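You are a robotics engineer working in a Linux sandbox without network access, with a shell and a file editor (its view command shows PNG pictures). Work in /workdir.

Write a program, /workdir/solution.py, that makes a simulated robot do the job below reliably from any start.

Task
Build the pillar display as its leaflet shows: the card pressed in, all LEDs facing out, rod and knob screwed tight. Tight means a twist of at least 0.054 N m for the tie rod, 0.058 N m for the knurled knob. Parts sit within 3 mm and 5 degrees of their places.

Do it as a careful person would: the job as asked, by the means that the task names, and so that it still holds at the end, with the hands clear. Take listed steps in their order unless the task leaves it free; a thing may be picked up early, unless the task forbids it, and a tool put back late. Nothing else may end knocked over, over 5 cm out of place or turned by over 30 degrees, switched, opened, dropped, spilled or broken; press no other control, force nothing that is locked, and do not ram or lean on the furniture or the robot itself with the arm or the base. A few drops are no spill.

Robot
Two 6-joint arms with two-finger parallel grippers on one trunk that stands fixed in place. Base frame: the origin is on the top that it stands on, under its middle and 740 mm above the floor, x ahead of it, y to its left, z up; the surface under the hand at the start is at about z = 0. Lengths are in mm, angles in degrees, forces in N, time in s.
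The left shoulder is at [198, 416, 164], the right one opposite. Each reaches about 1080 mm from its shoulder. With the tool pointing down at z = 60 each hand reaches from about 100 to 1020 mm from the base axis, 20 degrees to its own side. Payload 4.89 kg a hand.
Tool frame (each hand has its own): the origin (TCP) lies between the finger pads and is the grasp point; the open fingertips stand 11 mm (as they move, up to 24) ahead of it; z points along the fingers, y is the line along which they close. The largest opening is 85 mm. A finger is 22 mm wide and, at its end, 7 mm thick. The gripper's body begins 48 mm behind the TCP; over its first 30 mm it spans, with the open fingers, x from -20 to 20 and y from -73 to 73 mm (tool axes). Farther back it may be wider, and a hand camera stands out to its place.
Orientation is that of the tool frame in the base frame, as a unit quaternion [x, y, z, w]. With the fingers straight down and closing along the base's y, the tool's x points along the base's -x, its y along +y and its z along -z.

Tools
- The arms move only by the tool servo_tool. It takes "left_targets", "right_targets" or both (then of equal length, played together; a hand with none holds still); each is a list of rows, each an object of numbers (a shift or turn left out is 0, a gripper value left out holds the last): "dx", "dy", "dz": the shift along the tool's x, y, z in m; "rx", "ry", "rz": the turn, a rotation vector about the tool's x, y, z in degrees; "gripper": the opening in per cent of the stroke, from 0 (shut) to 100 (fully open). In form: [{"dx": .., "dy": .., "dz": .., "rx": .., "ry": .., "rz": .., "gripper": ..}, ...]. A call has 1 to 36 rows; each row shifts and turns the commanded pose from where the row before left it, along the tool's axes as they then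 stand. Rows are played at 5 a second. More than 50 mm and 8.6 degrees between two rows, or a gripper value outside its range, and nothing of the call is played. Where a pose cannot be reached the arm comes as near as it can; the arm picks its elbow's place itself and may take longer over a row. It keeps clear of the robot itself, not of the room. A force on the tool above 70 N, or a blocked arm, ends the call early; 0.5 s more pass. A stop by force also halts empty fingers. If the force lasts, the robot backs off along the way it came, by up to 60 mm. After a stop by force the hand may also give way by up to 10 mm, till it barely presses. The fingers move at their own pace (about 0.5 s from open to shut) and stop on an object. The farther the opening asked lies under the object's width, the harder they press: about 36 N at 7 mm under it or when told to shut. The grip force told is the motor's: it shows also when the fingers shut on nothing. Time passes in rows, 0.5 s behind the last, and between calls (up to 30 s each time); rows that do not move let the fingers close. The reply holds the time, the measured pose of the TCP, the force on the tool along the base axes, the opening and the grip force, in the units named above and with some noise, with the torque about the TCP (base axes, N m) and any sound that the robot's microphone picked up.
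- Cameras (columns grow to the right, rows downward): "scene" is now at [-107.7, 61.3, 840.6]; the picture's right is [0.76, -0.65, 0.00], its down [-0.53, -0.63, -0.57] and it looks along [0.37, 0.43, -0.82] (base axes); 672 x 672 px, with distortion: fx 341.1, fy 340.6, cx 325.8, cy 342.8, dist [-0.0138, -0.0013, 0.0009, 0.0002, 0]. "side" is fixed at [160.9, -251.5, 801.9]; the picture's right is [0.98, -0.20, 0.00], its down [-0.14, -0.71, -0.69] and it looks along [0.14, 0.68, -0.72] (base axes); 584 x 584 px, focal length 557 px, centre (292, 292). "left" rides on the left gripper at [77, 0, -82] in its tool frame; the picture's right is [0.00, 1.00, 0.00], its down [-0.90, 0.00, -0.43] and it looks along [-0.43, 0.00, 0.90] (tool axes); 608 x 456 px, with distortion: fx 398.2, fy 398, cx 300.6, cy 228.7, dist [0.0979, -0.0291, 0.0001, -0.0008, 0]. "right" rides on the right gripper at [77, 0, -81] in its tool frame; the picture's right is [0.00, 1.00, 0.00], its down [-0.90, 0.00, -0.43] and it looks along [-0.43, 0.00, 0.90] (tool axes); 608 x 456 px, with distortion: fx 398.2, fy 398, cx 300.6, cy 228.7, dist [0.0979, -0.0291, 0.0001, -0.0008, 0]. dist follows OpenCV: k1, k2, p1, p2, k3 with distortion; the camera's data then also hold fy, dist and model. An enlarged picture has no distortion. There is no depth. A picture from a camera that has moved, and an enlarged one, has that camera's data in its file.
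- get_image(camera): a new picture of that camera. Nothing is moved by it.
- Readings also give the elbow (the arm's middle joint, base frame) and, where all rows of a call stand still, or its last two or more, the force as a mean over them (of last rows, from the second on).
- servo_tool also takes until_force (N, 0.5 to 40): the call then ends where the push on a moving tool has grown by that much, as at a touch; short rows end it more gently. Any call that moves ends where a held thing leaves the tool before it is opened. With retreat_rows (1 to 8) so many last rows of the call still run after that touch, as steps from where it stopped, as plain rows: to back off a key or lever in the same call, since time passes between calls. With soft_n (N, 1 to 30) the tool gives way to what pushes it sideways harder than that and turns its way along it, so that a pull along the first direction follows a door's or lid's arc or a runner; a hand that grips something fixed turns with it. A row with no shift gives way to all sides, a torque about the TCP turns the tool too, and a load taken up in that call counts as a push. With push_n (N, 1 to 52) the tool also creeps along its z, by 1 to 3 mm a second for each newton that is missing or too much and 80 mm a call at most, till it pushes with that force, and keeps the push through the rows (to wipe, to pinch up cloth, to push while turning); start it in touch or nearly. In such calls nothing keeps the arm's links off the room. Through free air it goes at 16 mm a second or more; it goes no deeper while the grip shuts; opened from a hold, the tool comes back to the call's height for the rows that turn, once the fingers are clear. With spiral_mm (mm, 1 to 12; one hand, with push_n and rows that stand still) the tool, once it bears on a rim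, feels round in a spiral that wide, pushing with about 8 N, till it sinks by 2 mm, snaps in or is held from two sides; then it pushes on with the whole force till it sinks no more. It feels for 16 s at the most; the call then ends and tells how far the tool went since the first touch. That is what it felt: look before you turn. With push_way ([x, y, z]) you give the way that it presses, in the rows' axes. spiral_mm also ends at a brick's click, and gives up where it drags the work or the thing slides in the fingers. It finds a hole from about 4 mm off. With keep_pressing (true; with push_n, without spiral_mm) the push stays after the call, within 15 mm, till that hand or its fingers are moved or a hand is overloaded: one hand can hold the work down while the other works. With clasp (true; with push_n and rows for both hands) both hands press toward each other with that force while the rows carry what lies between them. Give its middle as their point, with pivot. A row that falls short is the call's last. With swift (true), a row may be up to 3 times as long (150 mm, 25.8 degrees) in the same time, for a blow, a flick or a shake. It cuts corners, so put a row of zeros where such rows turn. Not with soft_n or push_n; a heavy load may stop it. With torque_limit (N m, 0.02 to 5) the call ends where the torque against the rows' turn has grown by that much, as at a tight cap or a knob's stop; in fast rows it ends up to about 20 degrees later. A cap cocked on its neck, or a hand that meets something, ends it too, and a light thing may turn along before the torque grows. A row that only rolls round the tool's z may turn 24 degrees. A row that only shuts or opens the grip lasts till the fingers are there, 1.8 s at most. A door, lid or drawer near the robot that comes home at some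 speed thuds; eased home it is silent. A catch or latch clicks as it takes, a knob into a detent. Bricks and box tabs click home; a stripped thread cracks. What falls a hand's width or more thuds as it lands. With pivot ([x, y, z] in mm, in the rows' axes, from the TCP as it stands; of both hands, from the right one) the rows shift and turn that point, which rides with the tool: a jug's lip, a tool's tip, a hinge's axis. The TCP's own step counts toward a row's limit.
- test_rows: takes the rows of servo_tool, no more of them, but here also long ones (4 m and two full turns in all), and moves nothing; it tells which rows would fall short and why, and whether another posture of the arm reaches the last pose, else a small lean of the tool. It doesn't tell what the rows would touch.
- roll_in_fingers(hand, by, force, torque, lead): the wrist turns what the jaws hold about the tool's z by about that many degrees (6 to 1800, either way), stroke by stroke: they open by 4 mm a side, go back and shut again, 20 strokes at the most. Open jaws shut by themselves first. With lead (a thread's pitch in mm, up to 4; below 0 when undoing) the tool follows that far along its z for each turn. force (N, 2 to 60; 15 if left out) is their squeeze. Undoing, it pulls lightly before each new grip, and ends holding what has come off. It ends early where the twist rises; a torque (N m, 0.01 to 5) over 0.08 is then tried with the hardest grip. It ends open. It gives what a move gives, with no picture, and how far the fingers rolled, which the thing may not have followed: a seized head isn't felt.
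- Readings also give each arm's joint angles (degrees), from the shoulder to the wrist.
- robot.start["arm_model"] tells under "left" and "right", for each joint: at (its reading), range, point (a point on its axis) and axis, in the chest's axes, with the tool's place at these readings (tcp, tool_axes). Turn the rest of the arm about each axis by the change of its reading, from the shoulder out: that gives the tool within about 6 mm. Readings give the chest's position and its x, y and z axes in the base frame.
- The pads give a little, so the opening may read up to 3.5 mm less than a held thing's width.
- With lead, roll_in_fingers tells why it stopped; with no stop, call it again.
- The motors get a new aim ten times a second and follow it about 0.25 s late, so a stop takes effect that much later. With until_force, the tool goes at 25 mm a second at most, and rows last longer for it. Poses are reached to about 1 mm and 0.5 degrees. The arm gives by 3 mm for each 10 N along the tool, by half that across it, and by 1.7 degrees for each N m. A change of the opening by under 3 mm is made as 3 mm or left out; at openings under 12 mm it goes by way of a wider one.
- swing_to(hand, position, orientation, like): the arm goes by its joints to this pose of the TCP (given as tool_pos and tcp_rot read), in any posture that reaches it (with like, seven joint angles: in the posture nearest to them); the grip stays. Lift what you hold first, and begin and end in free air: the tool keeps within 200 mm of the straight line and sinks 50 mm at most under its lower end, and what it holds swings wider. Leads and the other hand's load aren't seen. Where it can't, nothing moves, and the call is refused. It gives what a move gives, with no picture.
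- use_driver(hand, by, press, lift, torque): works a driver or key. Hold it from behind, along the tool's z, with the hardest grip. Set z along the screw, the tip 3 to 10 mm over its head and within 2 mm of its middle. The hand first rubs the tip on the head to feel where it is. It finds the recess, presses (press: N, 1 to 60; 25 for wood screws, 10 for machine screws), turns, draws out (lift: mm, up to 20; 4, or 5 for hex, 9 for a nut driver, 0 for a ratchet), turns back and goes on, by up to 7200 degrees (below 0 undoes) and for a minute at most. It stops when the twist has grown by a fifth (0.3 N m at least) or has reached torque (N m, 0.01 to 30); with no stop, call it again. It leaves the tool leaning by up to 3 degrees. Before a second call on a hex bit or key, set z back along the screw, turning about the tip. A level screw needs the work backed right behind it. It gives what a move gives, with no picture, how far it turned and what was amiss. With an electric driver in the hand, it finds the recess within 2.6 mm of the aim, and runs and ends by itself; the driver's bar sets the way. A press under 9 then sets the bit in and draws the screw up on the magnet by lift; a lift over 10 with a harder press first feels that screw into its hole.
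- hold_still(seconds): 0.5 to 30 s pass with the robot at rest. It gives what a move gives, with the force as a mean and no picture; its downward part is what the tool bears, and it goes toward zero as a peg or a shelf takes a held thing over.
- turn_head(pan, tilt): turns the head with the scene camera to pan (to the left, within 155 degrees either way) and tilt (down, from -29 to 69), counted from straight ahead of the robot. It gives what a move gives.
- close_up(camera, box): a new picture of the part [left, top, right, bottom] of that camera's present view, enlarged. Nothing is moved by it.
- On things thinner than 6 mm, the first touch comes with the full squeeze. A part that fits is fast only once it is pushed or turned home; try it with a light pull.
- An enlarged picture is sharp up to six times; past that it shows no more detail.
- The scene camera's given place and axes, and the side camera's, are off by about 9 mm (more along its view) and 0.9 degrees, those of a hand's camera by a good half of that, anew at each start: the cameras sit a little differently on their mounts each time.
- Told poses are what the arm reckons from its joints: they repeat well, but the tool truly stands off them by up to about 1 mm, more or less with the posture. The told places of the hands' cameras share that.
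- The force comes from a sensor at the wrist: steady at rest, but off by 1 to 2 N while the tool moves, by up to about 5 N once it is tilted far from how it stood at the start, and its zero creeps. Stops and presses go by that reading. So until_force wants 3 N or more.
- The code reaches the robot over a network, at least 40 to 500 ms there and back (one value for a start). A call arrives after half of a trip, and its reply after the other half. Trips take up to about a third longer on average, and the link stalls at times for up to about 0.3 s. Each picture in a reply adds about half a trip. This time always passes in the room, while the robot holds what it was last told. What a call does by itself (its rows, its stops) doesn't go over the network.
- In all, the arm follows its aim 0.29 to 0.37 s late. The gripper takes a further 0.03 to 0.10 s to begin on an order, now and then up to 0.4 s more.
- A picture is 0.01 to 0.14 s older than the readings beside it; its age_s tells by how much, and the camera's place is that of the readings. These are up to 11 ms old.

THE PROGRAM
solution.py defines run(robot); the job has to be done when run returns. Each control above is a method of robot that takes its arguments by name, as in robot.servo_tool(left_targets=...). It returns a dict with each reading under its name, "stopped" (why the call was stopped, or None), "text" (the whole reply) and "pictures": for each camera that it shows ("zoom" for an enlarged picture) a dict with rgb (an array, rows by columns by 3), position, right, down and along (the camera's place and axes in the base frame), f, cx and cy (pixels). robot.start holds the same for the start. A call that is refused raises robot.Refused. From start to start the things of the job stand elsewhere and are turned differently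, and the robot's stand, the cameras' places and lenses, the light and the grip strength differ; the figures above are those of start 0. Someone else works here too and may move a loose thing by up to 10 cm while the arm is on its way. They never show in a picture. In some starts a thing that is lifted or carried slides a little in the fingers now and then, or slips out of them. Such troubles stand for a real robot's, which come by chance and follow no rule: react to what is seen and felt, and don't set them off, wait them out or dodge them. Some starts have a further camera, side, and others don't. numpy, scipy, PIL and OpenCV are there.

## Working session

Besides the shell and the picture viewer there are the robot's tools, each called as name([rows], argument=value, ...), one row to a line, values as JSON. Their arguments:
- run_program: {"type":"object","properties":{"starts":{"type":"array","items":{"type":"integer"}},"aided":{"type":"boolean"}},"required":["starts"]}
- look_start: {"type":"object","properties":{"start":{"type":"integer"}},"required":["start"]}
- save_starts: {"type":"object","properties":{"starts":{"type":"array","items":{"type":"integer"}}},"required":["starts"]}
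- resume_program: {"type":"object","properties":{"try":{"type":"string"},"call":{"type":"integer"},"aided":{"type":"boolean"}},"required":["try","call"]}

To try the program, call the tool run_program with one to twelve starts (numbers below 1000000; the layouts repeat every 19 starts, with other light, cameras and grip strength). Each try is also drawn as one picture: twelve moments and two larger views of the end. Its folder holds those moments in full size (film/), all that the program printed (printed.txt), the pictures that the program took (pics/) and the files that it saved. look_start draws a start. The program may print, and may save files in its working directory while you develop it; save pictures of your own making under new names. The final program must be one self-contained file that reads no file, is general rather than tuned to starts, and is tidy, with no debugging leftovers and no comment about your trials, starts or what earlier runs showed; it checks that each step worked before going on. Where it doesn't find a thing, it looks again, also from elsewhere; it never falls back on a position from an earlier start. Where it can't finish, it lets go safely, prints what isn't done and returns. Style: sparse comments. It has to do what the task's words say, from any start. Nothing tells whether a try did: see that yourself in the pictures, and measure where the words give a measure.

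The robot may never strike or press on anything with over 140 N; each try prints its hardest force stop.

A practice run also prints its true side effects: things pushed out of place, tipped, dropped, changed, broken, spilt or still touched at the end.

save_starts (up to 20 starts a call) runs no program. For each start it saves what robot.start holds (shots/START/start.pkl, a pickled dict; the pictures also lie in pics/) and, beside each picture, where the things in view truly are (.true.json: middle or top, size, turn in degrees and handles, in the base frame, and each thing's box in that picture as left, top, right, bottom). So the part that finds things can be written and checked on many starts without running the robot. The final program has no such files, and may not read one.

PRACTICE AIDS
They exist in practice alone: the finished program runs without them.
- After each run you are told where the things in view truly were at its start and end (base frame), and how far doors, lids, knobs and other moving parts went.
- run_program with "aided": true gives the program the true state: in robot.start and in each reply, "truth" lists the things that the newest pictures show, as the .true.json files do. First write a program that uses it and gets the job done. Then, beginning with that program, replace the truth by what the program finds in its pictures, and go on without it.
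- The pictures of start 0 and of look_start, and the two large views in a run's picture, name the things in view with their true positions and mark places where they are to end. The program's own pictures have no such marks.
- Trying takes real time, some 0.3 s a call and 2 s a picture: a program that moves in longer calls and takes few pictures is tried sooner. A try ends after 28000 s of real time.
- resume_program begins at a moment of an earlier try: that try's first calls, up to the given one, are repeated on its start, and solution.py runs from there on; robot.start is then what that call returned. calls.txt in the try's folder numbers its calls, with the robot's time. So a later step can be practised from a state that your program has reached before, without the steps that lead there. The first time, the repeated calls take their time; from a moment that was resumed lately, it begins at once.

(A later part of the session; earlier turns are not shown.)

```bash
cd /workdir; cat src/c_plan.py src/d_view.py
```

```text
# ---------------------------------------------------------------- choosing grasps

SPARE, LOOSE = 18.0, 8.0  # the opening over a part's width when taking it and when letting go
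FIRST_TURN = range(0, 151, 15)  # the steps of the turn that starts a thread


class Grasp:
    """Where the tool is in a part's frame."""

    def __init__(self, yaw, tilt, height, width, aside=0.0, cost=0.0, y=0.0):
        self.G = shift(0, y, height) @ turn(z=yaw) @ shift(aside) @ DOWN @ turn(y=tilt) @ shift(z=-PAD)
        self.width = width
        self.cost = cost + (tilt / 15) ** 2 + abs(aside) / 10


def above(floor, tilt):
    """The grasp's height at which the lower corner of a tilted finger is at floor."""
    t = math.radians(abs(tilt))
    return floor + 12.5 * math.cos(t) + 11 * math.sin(t)


def grasps(kind, to_seat=True):
    halves, quarters, eighths = (0, 180), range(0, 360, 90), range(0, 360, 45)
    if kind == 'card':
        return [Grasp(a, t, h, 7, math.copysign(s, t), (h - 46) / 4 + s / 3) for a in halves
                for t in (0, 8, -8, 16, -16, 22, -22, 32, -32) for h in (46, 52) for s in (0, 9)]
    if kind == 'rod':
        return [Grasp(a, 0, 108, 12) for a in eighths]
    if kind == 'post':
        return [Grasp(a, t, 121, 15) for a in quarters for t in (0, 15, -15, 28, -28, 42)]
    if kind == 'module':
        return [Grasp(a, t, 106, 13, math.copysign(s, t), 3 * (t > 0), 0.5) for a in halves
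                for t in (-16, -22, 22, -32, 32, -42, 42) for s in (4, 10)]
    if kind == 'cap':
        return [Grasp(a, t, above(13.5, t), 34) for a in quarters for t in (0, 14, -14, 28, -28, 42, -42)]
    if kind == 'knob':
        return [Grasp(a, t, above(2, t), 28) for a in eighths for t in ((0,) if to_seat else (0, 20, -20, 38, -38))]
    return [Grasp(a, t, above(35.5, t), 9, y=17) for a in halves for t in (0, 15, -15, 30, -30, 42)]


def slanted_grasps(kind, across):
    """Grasps for a part that lies or leans, closing along its y or, if across, along its x.

    The fingers come slantwise over its top end and may have to stop short of what it lies on.
    """
    width, half, heights = {
        'card': ((7, 20, (48, 40)), (40, 3.5, (44, 36, 24))), 'rod': ((12, 6, (108, 90, 70, 45)),) * 2,
        'post': ((15, 7.5, (121, 100, 80, 60, 35)),) * 2, 'module': ((13, 33, (104, 85)), (66, 6.5, (100, 80, 60, 40))),
        'cap': ((34, 17, (30,)),) * 2, 'knob': ((28, 14, (19, 9, -2)),) * 2}[kind][across]
    found, tilts = [], (25, 35, 45, 55, 65, 78, 90, 115, 135, 155)
    for yaw, tilt, (rank, height) in itertools.product((0, 180), tilts, enumerate(heights)):
        cos, sin = np.abs(turn(z=tilt)[:2, 0])
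        short = (fingertip(width) - PAD) * sin + 11 * cos - half + 0.6
        over = SHAPES[kind].height - height if tilt < 90 else height
        if over * cos > 55 and over * sin < 45:
            continue
        for aside, s in itertools.product({max(short, 0, half - 14), max(0, half - 14), max(short, half - 3)}, (1, -1)):
            found.append(Grasp(yaw + 90 * across, s * tilt, height, width, s * aside, 3 * rank + aside / 2))
    return found


def table_seats(spots, rests):
    return [flat(*spot, a) @ rest for spot in spots for a in range(0, 360, 45) for rest in rests]


def stroke_of(part, parent):
    """How far a part is lowered into its place on a parent, or on the table."""
    return 0 if parent is None else STROKE[part.kind] if parent.kind == 'base' else 24


class Option:
    """An arm and a grasp that take a part to a seat on a parent, or to a place on the table."""

    def __init__(self, cost, part, arm, grasp, parent, seat):
        self.cost, self.part, self.arm, self.grasp, self.parent, self.seat = cost, part, arm, grasp, parent, seat
        self.stroke = stroke_of(part, parent)

    @property
    def target(self):
        return self.seat if self.parent is None else self.parent.T @ self.seat


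def rises(top):
    return sorted({0, 15, 30, 45, 60, top})


def crowding(room):
    return np.where(room < 0, np.inf, np.maximum(8 - room, 0) ** 2 / 12)


def cheapest(options):
    return min(filter(None, options), key=lambda o: o.cost, default=None)


class Planner:
    def __init__(self, world):
        self.world = world

    def rate(self, arm, strokes, opening, ignore=(), load=None):
        """The cost of each stroke (a list of poses); infinite where it cannot be made."""
        T = np.array(strokes)
        config, cost = arm.config(T), np.full(len(T), np.inf)
        low, high = self.world.swing(arm, ignore)
        live = (config[..., 0].min(1) >= low) & (config[..., 0].max(1) <= high)
        room = np.full(len(T), np.inf)
        for some in np.array_split(T, [1], axis=1):
            if live.any() and some.size:
                rooms = self.world.room(arm, some[live], opening, ignore, load).reshape(live.sum(), -1)
                room[live] = np.minimum(room[live], rooms.min(1))
                live &= room >= 0
        reach, roll = config[live, 0, 1], config[live, 0, 5]
        cost[live] = crowding(room[live]) + (roll / 2.2) ** 2 + np.maximum(np.abs(reach - 450) - 200, 0) / 60
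        for S in self.world.shunned[arm]:
            cost += 8 * (norm((T - S)[..., :3, :] * (200, 200, 200, 1)).max(-1) < 25).any(1)
        return cost

    def seating(self, part, arm, grasp, parent, seats, extra=0.0):
        """The best of the seats for a part in this grasp, or None."""
        frame, stroke = np.eye(4) if parent is None else parent.T, stroke_of(part, parent)
        G = inv(part.local) if part.parent is arm else grasp.G
        strokes = [[raised(frame @ S @ G, h) for h in rises(stroke + HOVER)] for S in seats]
        if part.shape.rounds and parent and parent.kind == 'base':
            strokes = [poses + [frame @ S @ turn(z=-a) @ G for a in FIRST_TURN] for poses, S in zip(strokes, seats)]
        costs = extra + self.rate(arm, strokes, grasp.width + LOOSE, [part])
        if costs.min() < np.inf:
            under, load = [part, parent] + (self.world.on(parent) if parent else []), part_balls(part.shape, inv(G))
            costs += crowding(self.world.room(arm, [s[2] for s in strokes], grasp.width, under, load))
        if costs.min() < np.inf:
            return Option(costs.min(), part, arm, grasp, parent, seats[costs.argmin()])

    def picks(self, part, *sets):
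        """The ways to take a part by any of these sets of grasps, as (cost, arm, grasp), the cheapest first."""
        found, top = [], stroke_of(part, part.parent) + part.sunk + HOVER
        for arm, choices in itertools.product(self.world.arms, sets):
            def rate(heights, opening):
                return self.rate(arm, [[part.drawn(g.G, h) for h in heights] for g in choices], opening, [part])
            opening = min(choices[0].width + SPARE, 85)
            costs = rate(rises(top), opening)
            choices, costs = [g for g, c in zip(choices, costs) if c < np.inf], costs[costs < np.inf]
            if choices and part.astray:
                costs += rate([1], choices[0].width)
            if choices and part.parent is None:
                costs += 8 * np.isinf(rate((85, 110, 140), opening))
            found += [(c + g.cost + 4 * (not arm.calibrated), arm, g) for c, g in zip(costs, choices) if c < np.inf]
        return sorted(found, key=lambda pick: pick[0])

    def all_picks(self, part):
        sets = [grasps(part.kind, False)] if part.upright else []
        return self.picks(part, *sets, *[slanted_grasps(part.kind, across) for across in (0, 1) if part.astray])

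    def best(self, part, picks, parent, seats, extra=0.0):
        """The best way to take a part by one of the picks and bring it to one of the seats, or None."""
        best = None
        for cost, arm, grasp in picks:
            if best and cost + 0.5 >= best.cost:
                break
            best = cheapest([best, self.seating(part, arm, grasp, parent, seats, cost + extra)])
        return best

    def inset(self, T):
        """How near a place is to a shoulder; what stands there is in the way, so it goes first and comes last."""
        return max(0.0, 330 - min(norm(T[:2, 3] - arm.foot[:2]) for arm in self.world.arms))

    def open_seats(self, part, base):
        """The base, its free seats for a part, and what each costs."""
        taken = [t.local[:3, 3] for t in self.world.on(base, part.kind)]
        seats = [S @ turn(z=a) for S in SEATS[part.kind] if all(norm(S[:3, 3] - p) > 10 for p in taken)
                 for a in TURNS[part.kind]]
        extra = np.array([self.inset(base.T @ S) / 5 for S in seats])
        return base, seats, extra - extra.min()

    def to_base(self, part, base):
        if part.upright:
            return self.best(part, self.picks(part, grasps(part.kind)), *self.open_seats(part, base))

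    def next_move(self, kind, base):
        """The best way to bring a part of this kind to the base, or None."""
        parts = [t for t in self.world.things if t.kind == kind and t.parent is not base]
        parts = [t for t in parts if t.astray] or parts
        for part in sorted(parts, key=lambda t: (t.parent is not None, -self.inset(t.T), t.T[0, 3])):
            option = self.to_base(part, base)
            if option:
                return option

    def relay(self, part, spots, onward, rests=(np.eye(4),)):
        """A way to set a part down at one of the spots, from where onward finds a way on."""
        kept = part.local
        picks = [pick for pick in self.all_picks(part) if any((rest @ pick[2].G)[2, 2] < -0.3 for rest in rests)]
        for spot in spots:
            seats = table_seats([spot], rests)
            while seats and (option := self.best(part, picks, None, seats)):
                part.local = option.seat
                good, part.local = onward(), kept
                if good:
                    return option
                seats = [S for S in seats if S is not option.seat]

    def rescue(self, part, base, spots):
        """A way to bring a stray part, turned round if need be, to the base, its holder or upright onto the table."""
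        kept, kind, (parent, seat) = part.local, part.kind, part.home
        ways = [kept] + [kept @ turn(z=180)] * (kind == 'card')
        ways += [kept @ end_for_end(part)] if kind in ('post', 'module') and kept[2, 2] < 0.5 else []
        for part.local in ways:
            picks = self.all_picks(part)
            option = picks and (
                kind in ('card', 'post') and self.best(part, picks, *self.open_seats(part, base))
                or parent and self.best(part, picks, parent, [seat @ turn(z=a) for a in TURNS[kind]])
                or kind not in ('card', 'rod') and self.relay(part, spots, lambda: self.to_base(part, base)))
            if option:
                return option
        part.local = kept

    def fingertip_drags(self, part):
        """Ways to drag a stray part into the open under the shut fingers, as (arm, tool pose, offset), the best first."""
        touches = []
        for f in (0.5, 0.3, 0.7):
            plumb = apply(part.T, (0, 0, f * part.shape.height)) + lattice((0,), (0,), np.arange(80, -1, -0.5))
            point = plumb[np.argmax(box_distances(plumb, part.T, part.shape.boxes) <= 0)]
            for yaw, tilt, side in itertools.product(range(0, 360, 30), (0, 18, -18, 35, -35), (0, 18, -18)):
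                T = flat(*point[:2], yaw, point[2]) @ DOWN @ turn(x=side) @ turn(y=tilt)
                T = T @ shift(11 * np.sign(tilt), -7 * np.sign(side), -fingertip(0))
                touches.append(((abs(tilt) + 2 * abs(side)) / 10 + 20 * abs(f - 0.5), T))
        touches = sorted(((cost + more + 4 * (not arm.calibrated), arm, T) for arm in self.world.arms
                          for (cost, T), more in zip(touches, self.rate(
                              arm, [[raised(T, h) for h in (1, 20, 40)] for _, T in touches], 0, [part]))
                          if more < np.inf), key=lambda touch: touch[0])[:60]
        skin = apply(part.T, lattice(*np.linspace(*part.shape.bounds, 7).T))
        solids = self.world.solids([part]) + [(shift(*arm.foot), box(90, 90, 0, 200)[None]) for arm in self.world.arms]
        solids.append((np.eye(4), box(100, 3000, 0, 200)[None]))

        def room(offset):
            return min(box_distances(skin + (*offset, 0), T, boxes).min() for T, boxes in solids)
        offsets = [d * turn(z=a)[:2, 0] for d in (25, 50, 85, 130) for a in range(0, 360, 20)]
        offsets = [o for o in offsets if min(room(f * o) for f in (0.2, 0.4, 0.6, 0.8, 1)) > min(room((0, 0)), 4) - 1.5]
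        for offset in sorted(offsets, key=lambda o: 0.25 * norm(o) - min(room(o), 45))[:24]:
            for _, arm, T in touches:
                stroke = [shift(*f * offset, h) @ T for f, h in ((1, 1), (1, 40), (0.25, 1), (0.5, 1), (0.75, 1))]
                if self.rate(arm, [stroke], 0, [part])[0] < np.inf:
                    yield arm, T, offset
                    break

    def drag(self, thing, offset):
        """A way to slide the base by its card slot, or the rack by a module, or None."""
        riders = self.world.on(thing)
        goal = shift(*offset) @ thing.T
        rim = np.array([e[0] + f * (e[1] - e[0]) for e in thing.shape.edges[:4] for f in np.arange(0, 1, 0.1)])
        rim = np.c_[rim[:, :2], np.full(len(rim), 9.0), np.full(len(rim), 1.0)]
        before, after = (self.world.ball_room(np.c_[apply(T, rim[:, :3]), rim[:, 3]][None], [thing] + riders)[0]
                         for T in (thing.T, goal))
        if after < min(before, 6) or (thing.kind == 'base' and riders):
            return None
        handles = [thing] if thing.kind == 'base' else sorted(riders, key=lambda t: self.inset(t.T))
        for handle in handles:
            choices, options = grasps(handle.kind), []
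            for arm in self.world.arms:
                here = [handle.T @ g.G for g in choices]
                costs = self.rate(arm, [[T, raised(T, 36)] for T in here], choices[0].width + SPARE, [handle])
                kept, thing.local = thing.local, goal
                costs += self.rate(arm, [[shift(*offset, h) @ T for h in (0, 36)] for T in here],
                                   choices[0].width + LOOSE, [handle])
                thing.local = kept
                options += [Option(c + g.cost + 4 * (not arm.calibrated), handle, arm, g, None, shift(*offset) @ handle.T)
                            for c, g in zip(costs, choices) if c < np.inf]
            if options:
                return cheapest(options)

    def rehearse(self, base, kinds):
        """How many parts of these kinds can be brought to the base in turn; a part on the table may be relayed."""
        things, arms = self.world.things, self.world.arms
        kept, count = ([(t.parent, t.local) for t in things], [arm.T for arm in arms]), 0
        self.world.margin += 3
        for kind in kinds:
            if kind in ('cap', 'knob'):
                ghost = Thing(kind, base.T @ SEATS[kind][0])
                option = self.to_base(ghost, base)
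                ghost = [t for t in things if t.kind == kind]
            else:
                option = self.next_move(kind, base)
                ghost = [option.part] if option else []
            if option is None:
                break
            for part in ghost:
                part.attach(base, option.target)
            option.arm.T, count = option.target @ option.grasp.G, count + 1
        self.world.margin -= 3
        for thing, (parent, local) in zip(things, kept[0]):
            thing.parent, thing.local = parent, local
        for arm, T in zip(arms, kept[1]):
            arm.T = T
        return count

    def make_room(self, base, rack, kinds):
        """The least offsets of the rack and the base with which the arms get at all seats and parts."""
        foot = min((arm.foot for arm in self.world.arms), key=lambda p: norm(base.T[:3, 3] - p))
        along = rack.T[:2, 1] * np.sign(rack.T[:2, 1] @ (rack.T[:3, 3] - foot)[:2])
        bearing = math.degrees(math.atan2(*(base.T[:3, 3] - foot)[1::-1]))
        outward = [d * turn(z=bearing + a)[:2, 0] for d in (15, 30, 44) for a in (0, 35, -35, 65, -65)]
        still = [np.zeros(2)]
        pairs = itertools.product(still + [d * along for d in range(15, 106, 15) if self.drag(rack, d * along)],
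                                  still + outward)
        kept, best = (rack.local, base.local), (-1, None)
        for pair in sorted(pairs, key=lambda p: norm(p[0]) + 2.5 * norm(p[1])):
            rack.local, base.local = shift(*pair[0]) @ kept[0], kept[1]
            if pair[1].any() and not self.drag(base, pair[1]):
                continue
            base.local = shift(*pair[1]) @ kept[1]
            best = max(best, (self.rehearse(base, kinds), pair), key=lambda b: b[0])
            if best[0] == len(kinds):
                break
        rack.local, base.local = kept
        return best[1]


# ---------------------------------------------------------------- pictures

MOUNT = shift(76.85, 0, -81.6) @ turn(y=-25.4) @ turn(z=90)
HAND_FOCAL, HAND_CENTRE, HAND_SIZE = 398.0, np.array([300.6, 228.7]), np.array([608.0, 456.0])


class View:
    """An undistorted picture with the pose of its camera, and the boxes and balls of the robot that hide things."""

    def __init__(self, rgb, f, centre, told, arm=None, screens=(), balls=np.zeros((0, 4))):
        self.rgb, self.f, self.centre, self.told = np.asarray(rgb, np.uint8), f, np.array(centre), told
        self.arm, self.screens, self.balls = arm, list(screens), balls

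    @property
    @lru_cache(8)
    def smooth(self):
        return cv2.GaussianBlur(np.float32(self.rgb), (0, 0), 0.8)

    @lru_cache(12)
    def tensor(self, blur):
        image = cv2.GaussianBlur(np.log(np.float32(self.rgb) + 15), (0, 0), blur)
        gx, gy = (cv2.Sobel(image, cv2.CV_32F, *d) * blur / 4 for d in ((1, 0), (0, 1)))
        return np.stack([(gx * gx).sum(2), 2 * (gx * gy).sum(2), (gy * gy).sum(2)], -1)

    @property
    def T(self):
        return self.told if self.arm is None else self.told @ self.arm.eye

    def pixels(self, points):
        """The pixels of points given in the camera's frame."""
        return points[..., :2] / np.maximum(points[..., 2:], 1) * self.f + self.centre

    def project(self, points):
        return self.pixels(apply(inv(self.T), points))

    def rays(self, uv):
        return np.concatenate([(uv - self.centre) / self.f, np.ones_like(uv[..., :1])], -1) @ self.T[:3, :3].T

    def inside(self, uv, margin=3):
        return ((uv >= margin) & (uv < np.array(self.rgb.shape[1::-1]) - 1 - margin)).all(-1)

    def visible(self, points, screens):
        """Which points are in the picture and not hidden by the boxes."""
        eye, seen = self.T[:3, 3], self.inside(self.project(points), 5)
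        rays, centres = (points - eye) / norm(points - eye)[:, None], self.balls[:, :3] - eye
        along = np.clip(rays @ centres.T, 0, norm(points - eye)[:, None])
        seen &= (norm(rays[:, None] * along[..., None] - centres) > self.balls[:, 3]).all(1)
        for T, boxes in screens + self.screens:
            p, e = apply(inv(T), points), apply(inv(T), eye)
            ray = (e - p) / norm(e - p)[:, None] + 1e-9
            a, b = ((boxes[:, None, 0] + 0.35 - p) / ray), ((boxes[:, None, 1] - 0.35 - p) / ray)
            enter, leave = np.minimum(a, b).max(-1), np.maximum(a, b).min(-1)
            seen &= ~((enter < leave) & (leave > 0) & (enter < norm(e - p))).any(0)
        return seen

    def sample(self, image, uv):
        uv = np.asarray(uv, np.float32)
        grid = uv.reshape(len(uv), -1, 2)
        values = np.concatenate([cv2.remap(image, part[..., 0], part[..., 1], cv2.INTER_LINEAR)
                                 for part in np.array_split(grid, len(grid) // 30000 + 1)])
        return values.reshape(uv.shape[:-1] + image.shape[2:])

    def strength(self, uv, normals, blur):
        """How clearly an edge with these normals shows at the pixels, from 0 to 1."""
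        xx, xy, yy = np.moveaxis(self.sample(self.tensor(round(4 * blur) / 4), uv), -1, 0)
        nx, ny = np.moveaxis(normals, -1, 0)
        across = np.sqrt(np.maximum(xx * nx * nx + xy * nx * ny + yy * ny * ny, 0))
        return across / (across + 2 * np.sqrt(np.maximum(xx + yy - across ** 2, 0)) + 0.08)

    def colour(self, points):
        return self.sample(self.smooth, self.project(points)) + 4


def edges_of(thing, eye):
    """A thing's edges in its own frame, with the outlines of its round pieces as seen from eye."""
    edges = list(thing.shape.edges)
    e = apply(inv(thing.T), eye)
    bearing, distance = math.atan2(e[1], e[0]), max(math.hypot(e[0], e[1]), 1e-6)
    for r, foot, top in thing.shape.rounds:
        half = math.acos(min(r / distance, 1))
        for z in (foot, top):
            facing = (e[2] > top) if z == top else (e[2] < foot)
            span = math.pi if facing else half
            angles = bearing + np.linspace(-span, span, 13 if facing else 7)
            rim = np.c_[r * np.cos(angles), r * np.sin(angles), np.full(len(angles), z)]
            edges += list(np.stack([rim[:-1], rim[1:]], 1)) if span > 0.1 else []
        for a in (bearing - half, bearing + half) if half > 0.1 else ():
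            edges.append([(r * math.cos(a), r * math.sin(a), z) for z in (foot, top)])
    return np.array(edges, float).reshape(-1, 2, 3)


class Match:
    """Lays the edges of some things, moved together about a frame, over those in a picture.

    With along, only the edges that run that way are used.
    """

    def __init__(self, view, things, frame, others=(), along=None):
        self.view, self.things, self.frame = view, things, frame
        self.x = np.zeros(6)
        points, tangents, owners = [], [], []
        for k, thing in enumerate(things):
            edges = apply(thing.T, edges_of(thing, view.T[:3, 3]))
            lengths = norm(np.diff(view.project(edges), axis=1)[:, 0])
            for (a, b), length in zip(edges, lengths):
                count = min(int(1.1 * math.sqrt(max(length - 2, 0))), 30)
                points += [a + (b - a) * (i + 0.75) / (count + 0.5) for i in range(count)]
                tangents += [(b - a) / norm(b - a)] * count
                owners += [k] * count
        points, tangents = np.reshape(points, (-1, 3)), np.reshape(tangents, (-1, 3))
        screens = [(t.T, t.shape.screens) for t in things] + [(t.T, t.shape.boxes + [[-1.5], [1.5]]) for t in others]
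        seen = view.visible(points, screens)
        if along is not None:
            seen &= np.abs(tangents @ along) > 0.7
        self.owners = np.array(owners, int)[seen]
        self.points = apply(inv(frame), points[seen])
        self.tangents = tangents[seen] @ frame[:3, :3]
        self.fits = np.zeros(len(self.points), bool)
        self.scale = view.f / np.median(norm(points - view.T[:3, 3])) if len(points) else 1.0

    @property
    def T(self):
        return self.frame @ twist(self.x)

    @property
    def change(self):
        """The motion, in the base frame, that takes the things to where they were seen."""
        return self.T @ inv(self.frame)

    def pixels(self, x, points=None):
        return self.view.project(apply(self.frame @ twist(x), self.points if points is None else points))

    def normals(self):
        t = self.pixels(self.x, self.points + 0.1 * self.tangents) - self.pixels(self.x)
        return t[:, ::-1] * (-1, 1) / np.maximum(norm(t), 1e-9)[:, None]

    def search(self, reach, step=1.2):
        """Tries every twist within reach, on a grid that moves the edges by step at a time."""
        if len(self.points) < 5:
            return self
        grid, moves, uv = [], [], self.pixels(self.x)
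        step = max(step * self.scale, 1.5)
        for axis in np.nonzero(reach)[0]:
            moves.append(self.pixels(self.x + np.eye(6)[axis]) - uv)
            count = min(math.ceil(reach[axis] * np.percentile(norm(moves[-1]), 80) / step), 14)
            grid.append(np.linspace(-reach[axis], reach[axis], 2 * count + 1))
        grid = np.array(list(itertools.product(*grid)))
        pick = slice(None, None, len(uv) // 250 + 1)
        tried = uv[pick] + np.einsum('ga,anj->gnj', grid, np.array(moves)[:, pick])
        score = self.view.strength(tried, self.normals()[pick], step / 2).mean(1)
        score *= 1 - 0.04 * ((grid / np.abs(grid).max(0)) ** 2).sum(1)
        self.x[np.nonzero(reach)[0]] += grid[score.argmax()]
        return self

    def find_edges(self, reach):
        """For each point, the best edge across it within reach (pixels)."""
        uv, n = self.pixels(self.x), self.normals()
        across, along = np.arange(-math.ceil(reach) - 1.5, math.ceil(reach) + 1.6, 0.5), np.arange(-2, 3)
        grid = uv[:, None, None] + n[:, None, None] * across[:, None, None] \
            + (n[:, ::-1] * (1, -1))[:, None, None] * along[:, None]
        profile = self.view.sample(self.view.smooth, grid).mean(2)
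        slope = norm(profile[:, 3:] - profile[:, :-3]) / 1.5
        across = (across[3:] + across[:-3])[1:-1] / 2
        middle = slope[:, 1:-1]
        peaks = (middle >= slope[:, :-2]) & (middle > slope[:, 2:]) & (middle > 1.8)
        score = peaks * middle * np.exp(-0.5 * (across / (0.7 * reach)) ** 2)
        k, rows = score.argmax(1), np.arange(len(uv))
        a, b, c = slope[rows, k], slope[rows, k + 1], slope[rows, k + 2]
        self.targets = uv + n * (across[k] + 0.25 * np.clip((a - c) / (a - 2 * b + c - 1e-9), -1, 1))[:, None]
        self.across, self.found = n, (score.max(1) > 0) & self.view.inside(uv, 4)

    def errors(self, uv):
        return ((uv - self.targets) * self.across).sum(1)

    def refine(self, sigma, reaches=(1.8, 1.0, 0.6)):
        refine([self], sigma, reaches)
        return self

    def support(self, thing=None):
        """The share of the visible edge that the picture bears out."""
        fits = self.fits if thing is None else self.fits[self.owners == self.things.index(thing)]
        return fits.sum() / (len(fits) + 4)


def refine(matches, sigma, reaches=(1.8, 1.0, 0.6)):
    """Least squares over the twist that the matches share; sigma is how far each of its parts is thought to be off."""
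    matches, sigma = [m for m in matches if len(m.points) >= 5], np.array(sigma, float)
    free = np.eye(6)[sigma > 0]
    for reach, least in zip(reaches, np.linspace(3, 1.5, len(reaches))):
        spans = [max(reach * m.scale, least) for m in matches]
        for m, span in zip(matches, spans):
            m.find_edges(span)

        def residuals(v):
            e = np.concatenate([4 * m.errors(m.pixels(v @ free))[m.found] / span for m, span in zip(matches, spans)])
            return np.r_[np.sign(e) * np.sqrt(np.log1p(e ** 2) / 3), v / sigma[sigma > 0]]
        if matches and len(free):
            x = least_squares(residuals, free @ matches[0].x, method='lm').x @ free
            for m in matches:
                m.x = x.copy()
    for m in matches:
        m.fits = m.found & (np.abs(m.errors(m.pixels(m.x))) < max(0.8, 0.3 * m.scale))
```

```bash
cd /workdir; cat src/e_find.py src/f_rig.py
```

```text
# ---------------------------------------------------------------- finding things on the table

CELL = 2.5
SURE = {'base': 0.7, 'holder': 0.6, 'rack': 0.42, 'cap': 0.65, 'knob': 0.75}  # the score of a plain find
# The height of a thing's top, its half sizes, its colour, and the turns that have to be told apart.
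TOPS = {'base': (34, 65, 65, 'dark', (0, 90, 180, 270)), 'holder': (28, 80, 55, 'light', (0, 180)),
        'rack': (28, 50, 105, 'light', (0, 180)), 'cap': (12, 49.5, 49.5, 'red', (0,)), 'knob': (17, 14, 14, 'dark', (0,))}


def ramp(value, low, high):
    return np.clip((value - low) / (high - low), 0, 1)


@lru_cache(8)
def colours(view):
    """How far each pixel is the teal mat, or something of another colour that stands on it."""
    r, g, b = np.log(cv2.GaussianBlur(np.float32(view.rgb), (0, 0), 0.9) + 4).transpose(2, 0, 1)
    warm, blue = r - g, b - g
    teal = (warm < -0.22) & (np.abs(blue + 0.03) < 0.13)
    warm, blue = (c - (np.median(c[teal]) if teal.mean() > 0.02 else d) for c, d in ((warm, -0.35), (blue, 0)))
    mat = (1 - ramp(warm, 0.1, 0.24)) * (1 - ramp(np.abs(blue), 0.09, 0.18)) * ramp(warm, -0.5, -0.3)
    sums = cv2.resize(np.dstack([mat * g, mat]), None, fx=0.125, fy=0.125, interpolation=cv2.INTER_AREA)
    sums = cv2.resize(cv2.GaussianBlur(sums, (0, 0), 5) + 1e-3 * sums.mean((0, 1)), g.shape[::-1])
    bright = g - sums[..., 0] / (sums[..., 1] + 1e-9)
    red = ramp(warm, 0.65, 0.95)
    grey = (1 - mat) * (1 - red) * ramp(warm, 0, 0.15)
    found = {'mat': mat, 'red': red, 'dark': grey * ramp(bright, 0, -0.25), 'light': grey * ramp(bright, -0.3, -0.05),
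             'blue': ramp(blue, 0.12, 0.3), 'green': ramp(blue, -0.1, -0.25) * ramp(warm, 0.4, 0.25),
             'brass': ramp(blue, -0.3, -0.5) * ramp(warm, 0.25, 0.4)}
    found['grey'] = grey * (1 - found['green']) * (1 - found['blue']) * (1 - found['brass'])
    return {name: np.float32(image) for name, image in found.items()}


class Plan:
    """A picture redrawn as seen from above, true for what lies at height z."""

    def __init__(self, view, z, region, cell=CELL):
        xs, ys = (np.arange(low, high, cell) for low, high in region)
        self.points = np.stack(np.broadcast_arrays(xs[None], ys[:, None], float(z)), -1)
        self.view, self.uv, self.cell = view, view.project(self.points), cell
        self.valid = view.inside(self.uv, 1)

    def __getitem__(self, colour):
        return self.view.sample(colours(self.view)[colour], self.uv)

    def mean(self, image, hx, hy, yaw, inner, outer):
        """The mean, about each cell, over the band between two distances from a turned rectangle."""
        reach = math.ceil((math.hypot(hx, hy) + outer) / self.cell)
        x, y = np.meshgrid(*[np.arange(-reach, reach + 1) * self.cell] * 2)
        c, s = math.cos(math.radians(yaw or 0)), math.sin(math.radians(yaw or 0))
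        d = np.hypot(x, y) - hx if yaw is None else np.maximum(np.abs(c * x + s * y) - hx, np.abs(c * y - s * x) - hy)
        band = ramp(d - inner, -self.cell / 2, self.cell / 2) * ramp(outer - d, -self.cell / 2, self.cell / 2)
        return cv2.filter2D(image, -1, band / band.sum(), borderType=cv2.BORDER_CONSTANT)

    def peaks(self, scores, yaws, count, apart):
        best, which = np.max(scores, 0), np.argmax(scores, 0)
        for _ in range(count):
            k = np.unravel_index(best.argmax(), best.shape)
            yield float(best[k]), flat(*self.points[k][:2], yaws[which[k]] or 0)
            best = np.where(norm(self.points - self.points[k]) < apart, -1, best)


def detect(view, thing, riders, region):
    """Places at which the picture may show a thing that stands on the table, as (score, pose)."""
    z, hx, hy, colour, _ = TOPS[thing.kind]
    plan = Plan(view, z, region)
    if not plan.valid.any():
        return []
    own, mat, kind = plan[colour], plan['mat'], thing.kind
    filled = (1 - mat) * plan.valid
    if kind == 'knob':
        yaws = [None]
        scores = [plan.mean(own, hx, hy, None, -20, -2) * plan.mean(mat, hx, hy, None, 7, 16)]
    else:
        yaws = range(0, 90 if hx == hy else 180, 4)
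        ring = mat if kind != 'base' else (1 - own) * plan.valid
        scores = [(plan.mean(0.6 * own + 0.4 * filled, hx, hy, a, -20, -1) + plan.mean(ring, hx, hy, a, 1, 10) - 1)
                  * np.sqrt(np.abs(plan.mean(own, hx, hy, a, -200, 0))) for a in yaws]
    found = [(score, *orient(view, thing, riders, T)) for score, T in plan.peaks(scores, yaws, 5, hx) if score > 0.12]
    return [(math.sqrt(score * support) / SURE[kind], T) for score, support, T in found]


def orient(view, thing, riders, T, reach=7.0):
    """Fits a thing near T, turned each way that its outline allows; gives the best (support, pose)."""
    kept, found, turning = thing.local, [], thing.kind != 'knob'
    for a in TOPS[thing.kind][4]:
        thing.local = T @ turn(z=a)
        match = Match(view, [thing] + riders, thing.local).search((reach, reach, 0, 0, 0, 0.6 * reach * turning))
        match.refine((8, 8, 6 * turning, 0, 0, 5 * turning))
        thing.local = level(match.T)
        support = match.support()
        if thing.kind == 'rack' and riders:
            support = max(support + 0.5 * np.clip(greenness(view, riders), -0.1, 0.1), 0)
            support *= 0.3 + 0.7 * ramp(min(match.support(module) for module in riders), 0.1, 0.35)
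        found.append((support * likeness(view, thing, riders), thing.local))
        note('orient', thing.kind, a, f'{match.support():.2f} {found[-1][0]:.2f}') if reach < 5 else 0  # DBG
    thing.local = kept
    return max(found, key=lambda f: f[0])


def level(T):
    return flat(T[0, 3], T[1, 3], yaw_of(T))


def greenness(view, modules):
    """How much greener the modules' top edges are at the back than at the LEDs; below zero if they face the other way."""
    sides = [np.concatenate([apply(m.T, [(x, y, 119.5) for x in range(-20, 21, 4)]) for m in modules]) for y in (3.5, -4)]
    seen = view.visible(sides[0], []) & view.visible(sides[1], [])
    back, front = (np.log(view.colour(points)) @ (-0.5, 1, -0.5) for points in sides)
    return float(np.median((back - front)[seen])) if seen.any() else 0.0


def tint(view, part, screens=()):
    """How far the card shows blue, or the rod brass, where it should be, from 0 to 1; None if it is hidden."""
    sign, points = 1, [(x, 0, z) for x in (-17, 17) for z in range(28, 58, 4)] + [(x, 0, 56) for x in range(-15, 16, 5)]
    if part.kind == 'rod':
        sign, points = -1, [(0, 0, z) for z in range(30, 120, 6)]
    points = apply(part.T, points)
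    points = points[view.visible(points, list(screens))]
    if len(points) > 3:
        return ramp(np.percentile(np.log(view.colour(points)) @ (0, -sign, sign), 70), 0.14, 0.3)


def likeness(view, thing, riders):
    """Whether the marks that tell a thing's kind and its front are where they should be, from 0 to 1."""
    def screens(but=None):
        return [(t.T, t.shape.screens) for t in [thing] + riders if t is not but]

    def seen(things, points):
        points = np.concatenate([apply(t.T, points) for t in things])
        return points[view.visible(points, screens())]
    if thing.kind == 'holder':
        tints = [tint(view, t, screens(t)) for t in riders if t.kind != 'post']
        return 0.4 + 0.6 * np.mean([0.5 if t is None else t for t in tints] or [1])
    if thing.kind == 'base':
        slot = seen([thing], lattice(range(-18, 19, 4), (13.5, 20.5), (42,)))
        top = seen([thing], lattice((-55, -20, 20, 55), (-55, -20, 55), (34,)))
        if min(len(slot), len(top)) < 3:
            return 0.8
        return 0.3 + 0.7 * ramp(np.median(np.log(view.colour(slot))) - np.median(np.log(view.colour(top))), 0.05, 0.3)
    if thing.kind == 'rack' and riders:
        faces = seen(riders, lattice((-22, 0, 22), (-6.5, 6.5), (40, 60, 80, 100, 112)))
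        own = np.maximum(colours(view)['dark'], colours(view)['green'])
        return 0.3 + 0.7 * ramp(view.sample(own, view.project(faces)).mean(), 0.15, 0.4) if len(faces) else 0.8
    return 1.0


def table_ends(views):
    """The far, left and right ends of the mat, which reaches at least as far as the arms' feet."""
    region = ((-100, 1300), (-1800, 1800))
    plans = [Plan(v, 0, region, 10) for v in views]
    mat = np.max([cv2.erode((p['mat'] > 0.6).astype(np.uint8), np.ones((3, 3))) for p in plans], 0)
    count, labels, stats, _ = cv2.connectedComponentsWithStats(mat)
    large = np.isin(labels, [k for k in range(1, count) if stats[k, cv2.CC_STAT_AREA] > 150])
    x, y = plans[0].points[large][:, :2].T
    return np.percentile(x, 99.7) + 10, max(np.percentile(y, 99.8) + 10, 500), min(np.percentile(y, 0.2) - 10, -500)


def bare_mat(views, region, cell=5):
    """A plan of the table, with where any of the views shows the mat and where something light."""
    plans = [Plan(v, 0, region, cell) for v in views]
    doubts = [np.ones((1 + 2 * round(25 / cell) * (v.arm is None),) * 2) for v in views]
    mat = np.max([cv2.erode(p['mat'], doubt) for p, doubt in zip(plans, doubts)], 0)
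    return plans[0], mat, np.max([p['light'] for p in plans], 0)


def find_leaflet(views, things, region):
    """The middle of the leaflet's front edge, with x pointing to its back; None if it is not seen."""
    plan, mat, light = bare_mat(views, region)
    for thing in things:
        mat[box_distances(plan.points, thing.T, thing.shape.boxes) < 8] = 1
    paper, yaws, scores = (0.4 + 0.6 * light) * (1 - mat), range(-16, 17, 2), []
    for yaw in yaws:
        def mean(image, x, y, hx, hy):
            offset = apply(turn(z=yaw), (x, y, 0))[:2] / plan.cell
            return cv2.warpAffine(plan.mean(image, hx, hy, yaw, -200, 0), np.c_[np.eye(2), -offset], image.shape[::-1])
        scores.append(mean(paper, 20, 0, 20, 210) + mean(paper, 80, 0, 40, 210) + mean(mat, -15, 0, 15, 210)
                      + 0.25 * (mean(mat, 15, 230, 15, 20) + mean(mat, 15, -230, 15, 20)))
    score, T = next(plan.peaks(scores, yaws, 1, 0))
    return T if score > 1.8 else None


# ---------------------------------------------------------------- moving

class Dropped(Trouble):
    """The held part has left the fingers."""


class NoWay(Trouble):
    """No free path leads to a pose."""


def between(start, poses, step=44.0, angle=7.5):
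    """Poses that lead from start straight through the given ones, in steps no longer than step or angle."""
    found = []
    for last, goal in zip([start, *poses], poses):
        distance, degrees = gap(last, goal)
        count = max(1, math.ceil(max(distance / step, degrees / angle) - 1e-6))
        found += [blend(last, goal, (k + 1) / count) for k in range(count)]
    return found


def rows_along(start, poses, step, angle):
    poses = between(start, poses, step, angle)
    steps = [untwist(inv(a) @ b) * (1e-3, 1e-3, 1e-3, 1, 1, 1) for a, b in zip([start] + poses, poses)]
    return [dict(zip(('dx', 'dy', 'dz', 'rx', 'ry', 'rz'), v.tolist())) for v in steps]


def curve(arm, configs, step=44.0, angle=7.5):
    """Poses along the configs, each about a row from the last."""
    poses = []
    for a, b in zip(configs, configs[1:]):
        fine = arm.pose(np.linspace(a, b, 9))
        need = np.array([gap(p, q) for p, q in zip(fine, fine[1:])]).max(0) * 8 / (step, angle)
        poses += list(arm.pose(np.linspace(a, b, math.ceil(need.max()) + 1))[1:])
    return poses or [arm.pose(configs[-1])]


class Rig:
    """The robot: its calls, and paths that keep clear of what is known."""

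    def __init__(self, robot):
        self.robot = robot
        self.robot = Spy(robot)  # DBG
        chest = robot.start['chest position']
        self.arms = [Arm(name, np.add(robot.start['arm_model'][name]['point'][0], chest)) for name in ('left', 'right')]
        self.world, self.sounds = World(self.arms), ''
        self.read(robot.start)
        for arm in self.arms:
            arm.aim = arm.T

    def read(self, reply):
        self.reply = reply
        self.sounds += str(reply.get('heard', ''))
        for arm in self.arms:
            arm.T = shift(*reply[arm.name + '_tool_pos'])
            arm.T[:3, :3] = Rotation.from_quat(reply[arm.name + '_tcp_rot']).as_matrix()
            arm.opening = float(reply[arm.name + '_gripper_width'])
        return reply

    def force(self, arm):
        return np.array(self.reply.get(arm.name + '_mean force', self.reply[arm.name + '_wrist_force']), float)

    def servo(self, arm, rows, **options):
        self.read(self.robot.servo_tool(**{arm.name + '_targets': rows}, **options))
        trace(self, arm, rows, options)  # DBG
        return self.reply

    def move(self, arm, poses, step=48.0, angle=8.2, pressing=False, **options):
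        """Moves through the poses. True if it got there, False if a touch that was asked for ended it."""
        poses = np.array(poses).reshape(-1, 4, 4)
        if self.in_the_way(arm, poses) and not self.world.other(arm).shut:
            self.park(self.world.other(arm), [arm.T, *poses[::-2]])
        rows = rows_along(arm.aim, poses, step, angle) + [{}, {}]
        for first in range(0, len(rows), 36):
            stopped = self.servo(arm, rows[first:first + 36], **options)['stopped']
            short = any('out of reach' in key for key in self.reply)
            if stopped or short:
                break
        distance, degrees = gap(poses[-1], arm.T)
        errs(arm, poses[-1], len(rows)) if not stopped else 0  # DBG
        close = distance < 2 and degrees < 1 and not stopped
        pressing = (pressing or norm(self.force(arm)) > 12) and not stopped and not short
        arm.aim = poses[-1] if pressing else blend(poses[-1], arm.T, 0.3 if close else 1)
        if arm.held is not None and (arm.opening < 0.8 or 'left the tool' in (stopped or '')):
            raise Dropped(f'the {arm.held.kind} left the fingers')
        if short or not stopped and distance > 7 + 0.3 * norm(self.force(arm)):
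            self.world.margin = min(self.world.margin + 3 * short, 6)
            stopped = 'it fell short'
        if stopped and 'as was asked' not in stopped:
            self.world.shunned[arm].append(poses[-1])
            raise Trouble(f'the {arm.name} arm did not get there: {stopped}')
        return not stopped

    def grip(self, arm, opening):
        arm.shut = opening == 0
        if arm.shut or abs(opening - arm.opening) > 2:
            self.servo(arm, [{'gripper': min(100.0, opening / 0.852)}])

    def load(self, arm, sag=SAG):
        return arm.held and part_balls(arm.held.shape, arm.held.local, sag)

    def clearest(self, arm, ways, ends, load):
        """The first way that has room to spare, else the one with most, or None; near its ends it may be tight.

        A way is a path and the same path in fine steps.
        """
        best, most, tight = None, -np.inf, self.world.room(arm, ends, arm.opening, load=load)
        for path, fine in ways:
            room, points = self.world.room(arm, fine, arm.opening, load=load), np.array(fine)[:, :3, 3]
            need = np.minimum(12, np.min([r - 1 + 0.08 * norm(points - T[:3, 3]) for r, T in zip(tight, ends)], 0))
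            if (room >= need).all():
                return path
            if (room >= np.minimum(need, 0)).all() and (room - need).min() > most:
                best, most = path, (room - need).min()
        return best

    def way_up(self, arm, T, sag=SAG):
        """Two poses that lead from T into the open: a step aside from under the robot's joints, and a rise."""
        offsets = [np.zeros(2)] + [d * turn(z=a)[:2, 0] for d in (12, 25, 45, 75) for a in range(0, 360, 45)]
        rise = np.arange(0, max(OVERHEAD + 70 - T[2, 3], 1), 12)
        ways = (([shift(*o) @ T, shift(*o, rise[-1]) @ T],
                 [shift(*f * o) @ T for f in np.arange(0, 1, 0.125)] + [shift(*o, h) @ T for h in rise]) for o in offsets)
        return self.clearest(arm, ways, [T], self.load(arm, sag))

    def arcs(self, arm, first, last):
        """Ways between two poses; a long one leads over the top of everything."""
        start, end, heights = arm.config(first), arm.config(last), [None, 0, 490, 580, 650, 720]
        if norm(last[:2, 3] - first[:2, 3]) > 120:
            balls = arm.carried(np.array([first, last]), self.load(arm) if arm.held else hand_balls(arm.opening))
            over = max(np.array([start[2], end[2]]) + OVERHEAD - (balls[..., 2] - balls[..., 3]).min(1))
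            heights = [min(over, 720), min(over + 70, 720)] + heights
        for height in heights:
            tops = [np.r_[c[:2], max(height, start[2], end[2]), c[3:]] for c in (start, end) if height is not None]
            for top in tops:
                rise = min(top[2] + arm.WRIST * math.sin(top[3]) - arm.SHOULDER, 720)
                top[1] = min(top[1], arm.WRIST * math.cos(top[3]) + math.sqrt(740 ** 2 - rise ** 2))
            yield curve(arm, [start, *tops, end]), curve(arm, [start, *tops, end], 14, 5)

    def route(self, arm, goal):
        """A free path to the goal, or None."""
        ends, load = [arm.aim, goal], self.load(arm)
        if self.world.room(arm, goal, arm.opening, load=load)[0] < -0.5:
            return None
        path = self.clearest(arm, self.arcs(arm, *ends), ends, load)
        if path is None and min(T[2, 3] for T in ends) < OVERHEAD + 50:
            out, back = (self.way_up(arm, T) for T in ends)
            tops = out and back and [out[-1], back[-1]]
            path = tops and self.clearest(arm, self.arcs(arm, *tops), tops, load)
            path = path and between(arm.aim, out) + path + between(back[1], [back[0], goal])
        return path

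    def arm_gap(self, arm, poses, others):
        """For each pose of the other arm, its least distance from this arm at any of the poses."""
        return ball_gaps(self.world.other(arm).bulk(np.array(others)), arm.bulk(np.array(poses)).reshape(-1, 4))

    def in_the_way(self, arm, path):
        """Whether the other arm stands too near a path of this one."""
        other = [self.world.other(arm).T]
        return self.arm_gap(arm, path, other)[0] < min(25, self.arm_gap(arm, [arm.T], other)[0] - 1)

    def retreats(self, arm, poses):
        """Paths that take an arm up and away from poses of the other one, the best first."""
        heading, (low, high) = arm.config(arm.T)[0], self.world.swing(arm)
        stances = [(r, z, 0) for r in (300, 420, 540, 660) for z in (640, 760)] + [(260, 860, -1), (420, 860, -1)]
        spots = np.array([(h, *stance, 0, 0) for stance in stances
                          for h in np.clip(np.r_[heading, np.radians(np.arange(-120, 121, 10))], low, high)])
        spots = np.unique(spots, axis=0)
        parked = arm.pose(spots)
        apart = np.array([self.arm_gap(arm, [T], poses).min() for T in parked])
        cost = np.maximum(150 - apart, 0) + 25 * np.abs(spots[:, 0] - heading) + np.abs(spots[:, 1] - 420) / 20
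        cost[(self.world.room(arm, parked, arm.opening, load=self.load(arm)) < 5)
             | (apart < min(30, self.arm_gap(arm, [arm.T], poses).min() + 5))] = np.inf
        return filter(None, (self.route(arm, parked[k]) for k in np.argsort(cost)[:16] if cost[k] < np.inf))

    def park(self, arm, poses, in_turn=False):
        """Takes an arm away from poses of the other one; in turn, the other may first have to make way."""
        best = None
        for path in self.retreats(arm, poses):
            if not self.in_the_way(arm, path):
                return self.move(arm, path)
            best = best or path
        if best and in_turn and self.park(self.world.other(arm), [arm.T] + best[::-2]):
            return self.park(arm, poses[1:])

    def travel(self, arm, goal, parking=True):
        """Goes to the goal by a free path; the arms make way for each other."""
        for attempt in range(3):
            path = self.route(arm, goal)
            if path and not self.in_the_way(arm, path):
                steps = list(zip([arm.aim] + path, path))[-2:] if goal[2, 3] < 300 else []
                back = ([arm.aim] + path)[:-6:-1]
                self.move(arm, path[:len(path) - len(steps)]
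                          + [blend(a, b, f) for a, b in steps for f in (0.34, 0.67, 1)])
                if norm(self.force(arm)) < 12:
                    return
                self.move(arm, back, 25)
                break
            if not (path and parking and attempt < 2 and self.park(self.world.other(arm), [arm.T] + path[::-2], True)):
                break
        self.world.shunned[arm].append(goal)
        raise NoWay(f'the {arm.name} arm has no free path')

    def feel(self, arm, goal, force=6.0, step=4.0, slack=0.0):
        """Goes toward the goal; True if it meets something twice at one place, or once within slack of the goal."""
        last = None
        for _ in range(5):
            if self.move(arm, goal, step, until_force=force):
                return False
            if gap(goal, arm.T)[0] < slack or last is not None and gap(last, arm.T)[0] < 1:
                break
            last = arm.T
        return True

    def view(self, arm, tool, rgb=np.zeros((456, 608, 3), np.uint8), f=HAND_FOCAL, centre=HAND_CENTRE):
        """The view from the hand at a tool pose; without a picture it tells what could be seen from there."""
        other = self.world.other(arm)
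        screens = [(tool, finger_boxes(arm.opening) + [[-2], [2]])]
        if arm.held is not None:
            screens.append((tool @ arm.held.local, arm.held.shape.screens))
        balls = [arm.links(tool[None])[1][0, :19], other.links(other.T[None])[1][0], arm.column, other.column]
        return View(rgb, f, centre, tool @ MOUNT, arm, screens, np.concatenate(balls))

    def enlarged(self, camera, edges):
        picture = self.robot.close_up(camera=camera, box=edges)['pictures']['zoom']
        T = shift(*picture['position'])
        T[:3, :3] = Rotation.from_matrix(np.transpose([picture[k] for k in ('right', 'down', 'along')])).as_matrix()
        return picture['rgb'], picture['f'], (picture['cx'], picture['cy']), T

    def picture(self, arm, points=None, margin=12.0):
        """A picture from the hand, enlarged to the points if there are any."""
        low, size = np.zeros(2), HAND_SIZE
        if points is not None:
            uv = np.clip(self.view(arm, arm.T).project(points), 0, HAND_SIZE)
            size = HAND_SIZE * np.clip(((np.ptp(uv, axis=0) + 2 * margin) / HAND_SIZE).max(), 0.2, 1)
            low = np.clip((uv.min(0) + uv.max(0) - size) / 2, 0, HAND_SIZE - size)
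        rgb, f, centre, camera = self.enlarged(arm.name, np.r_[low, np.minimum(low + size, HAND_SIZE)].round().tolist())
        tool = camera @ inv(MOUNT)
        tool[:3, 3] = arm.T[:3, 3]
        return self.view(arm, tool, rgb, f, centre)

    def head_pictures(self, pan, centres):
        """The whole view from the head, and enlarged pictures of the table round the centres."""
        self.read(self.robot.turn_head(pan=pan, tilt=62))
        size = np.array(self.robot.start['pictures']['scene']['rgb'].shape[1::-1])
        views = [View(*self.enlarged('scene', [0, 0, *size.tolist()]))]
        for x, y in centres:
            uv = views[0].project(lattice((x - 220, x + 220), (y - 220, y + 220), (0,))) / views[0].rgb.shape[1::-1]
            edges = np.clip([uv.min(0), uv.max(0)], 0, 1) * size
            views.append(View(*self.enlarged('scene', edges.ravel().round().tolist())))
        return views
```

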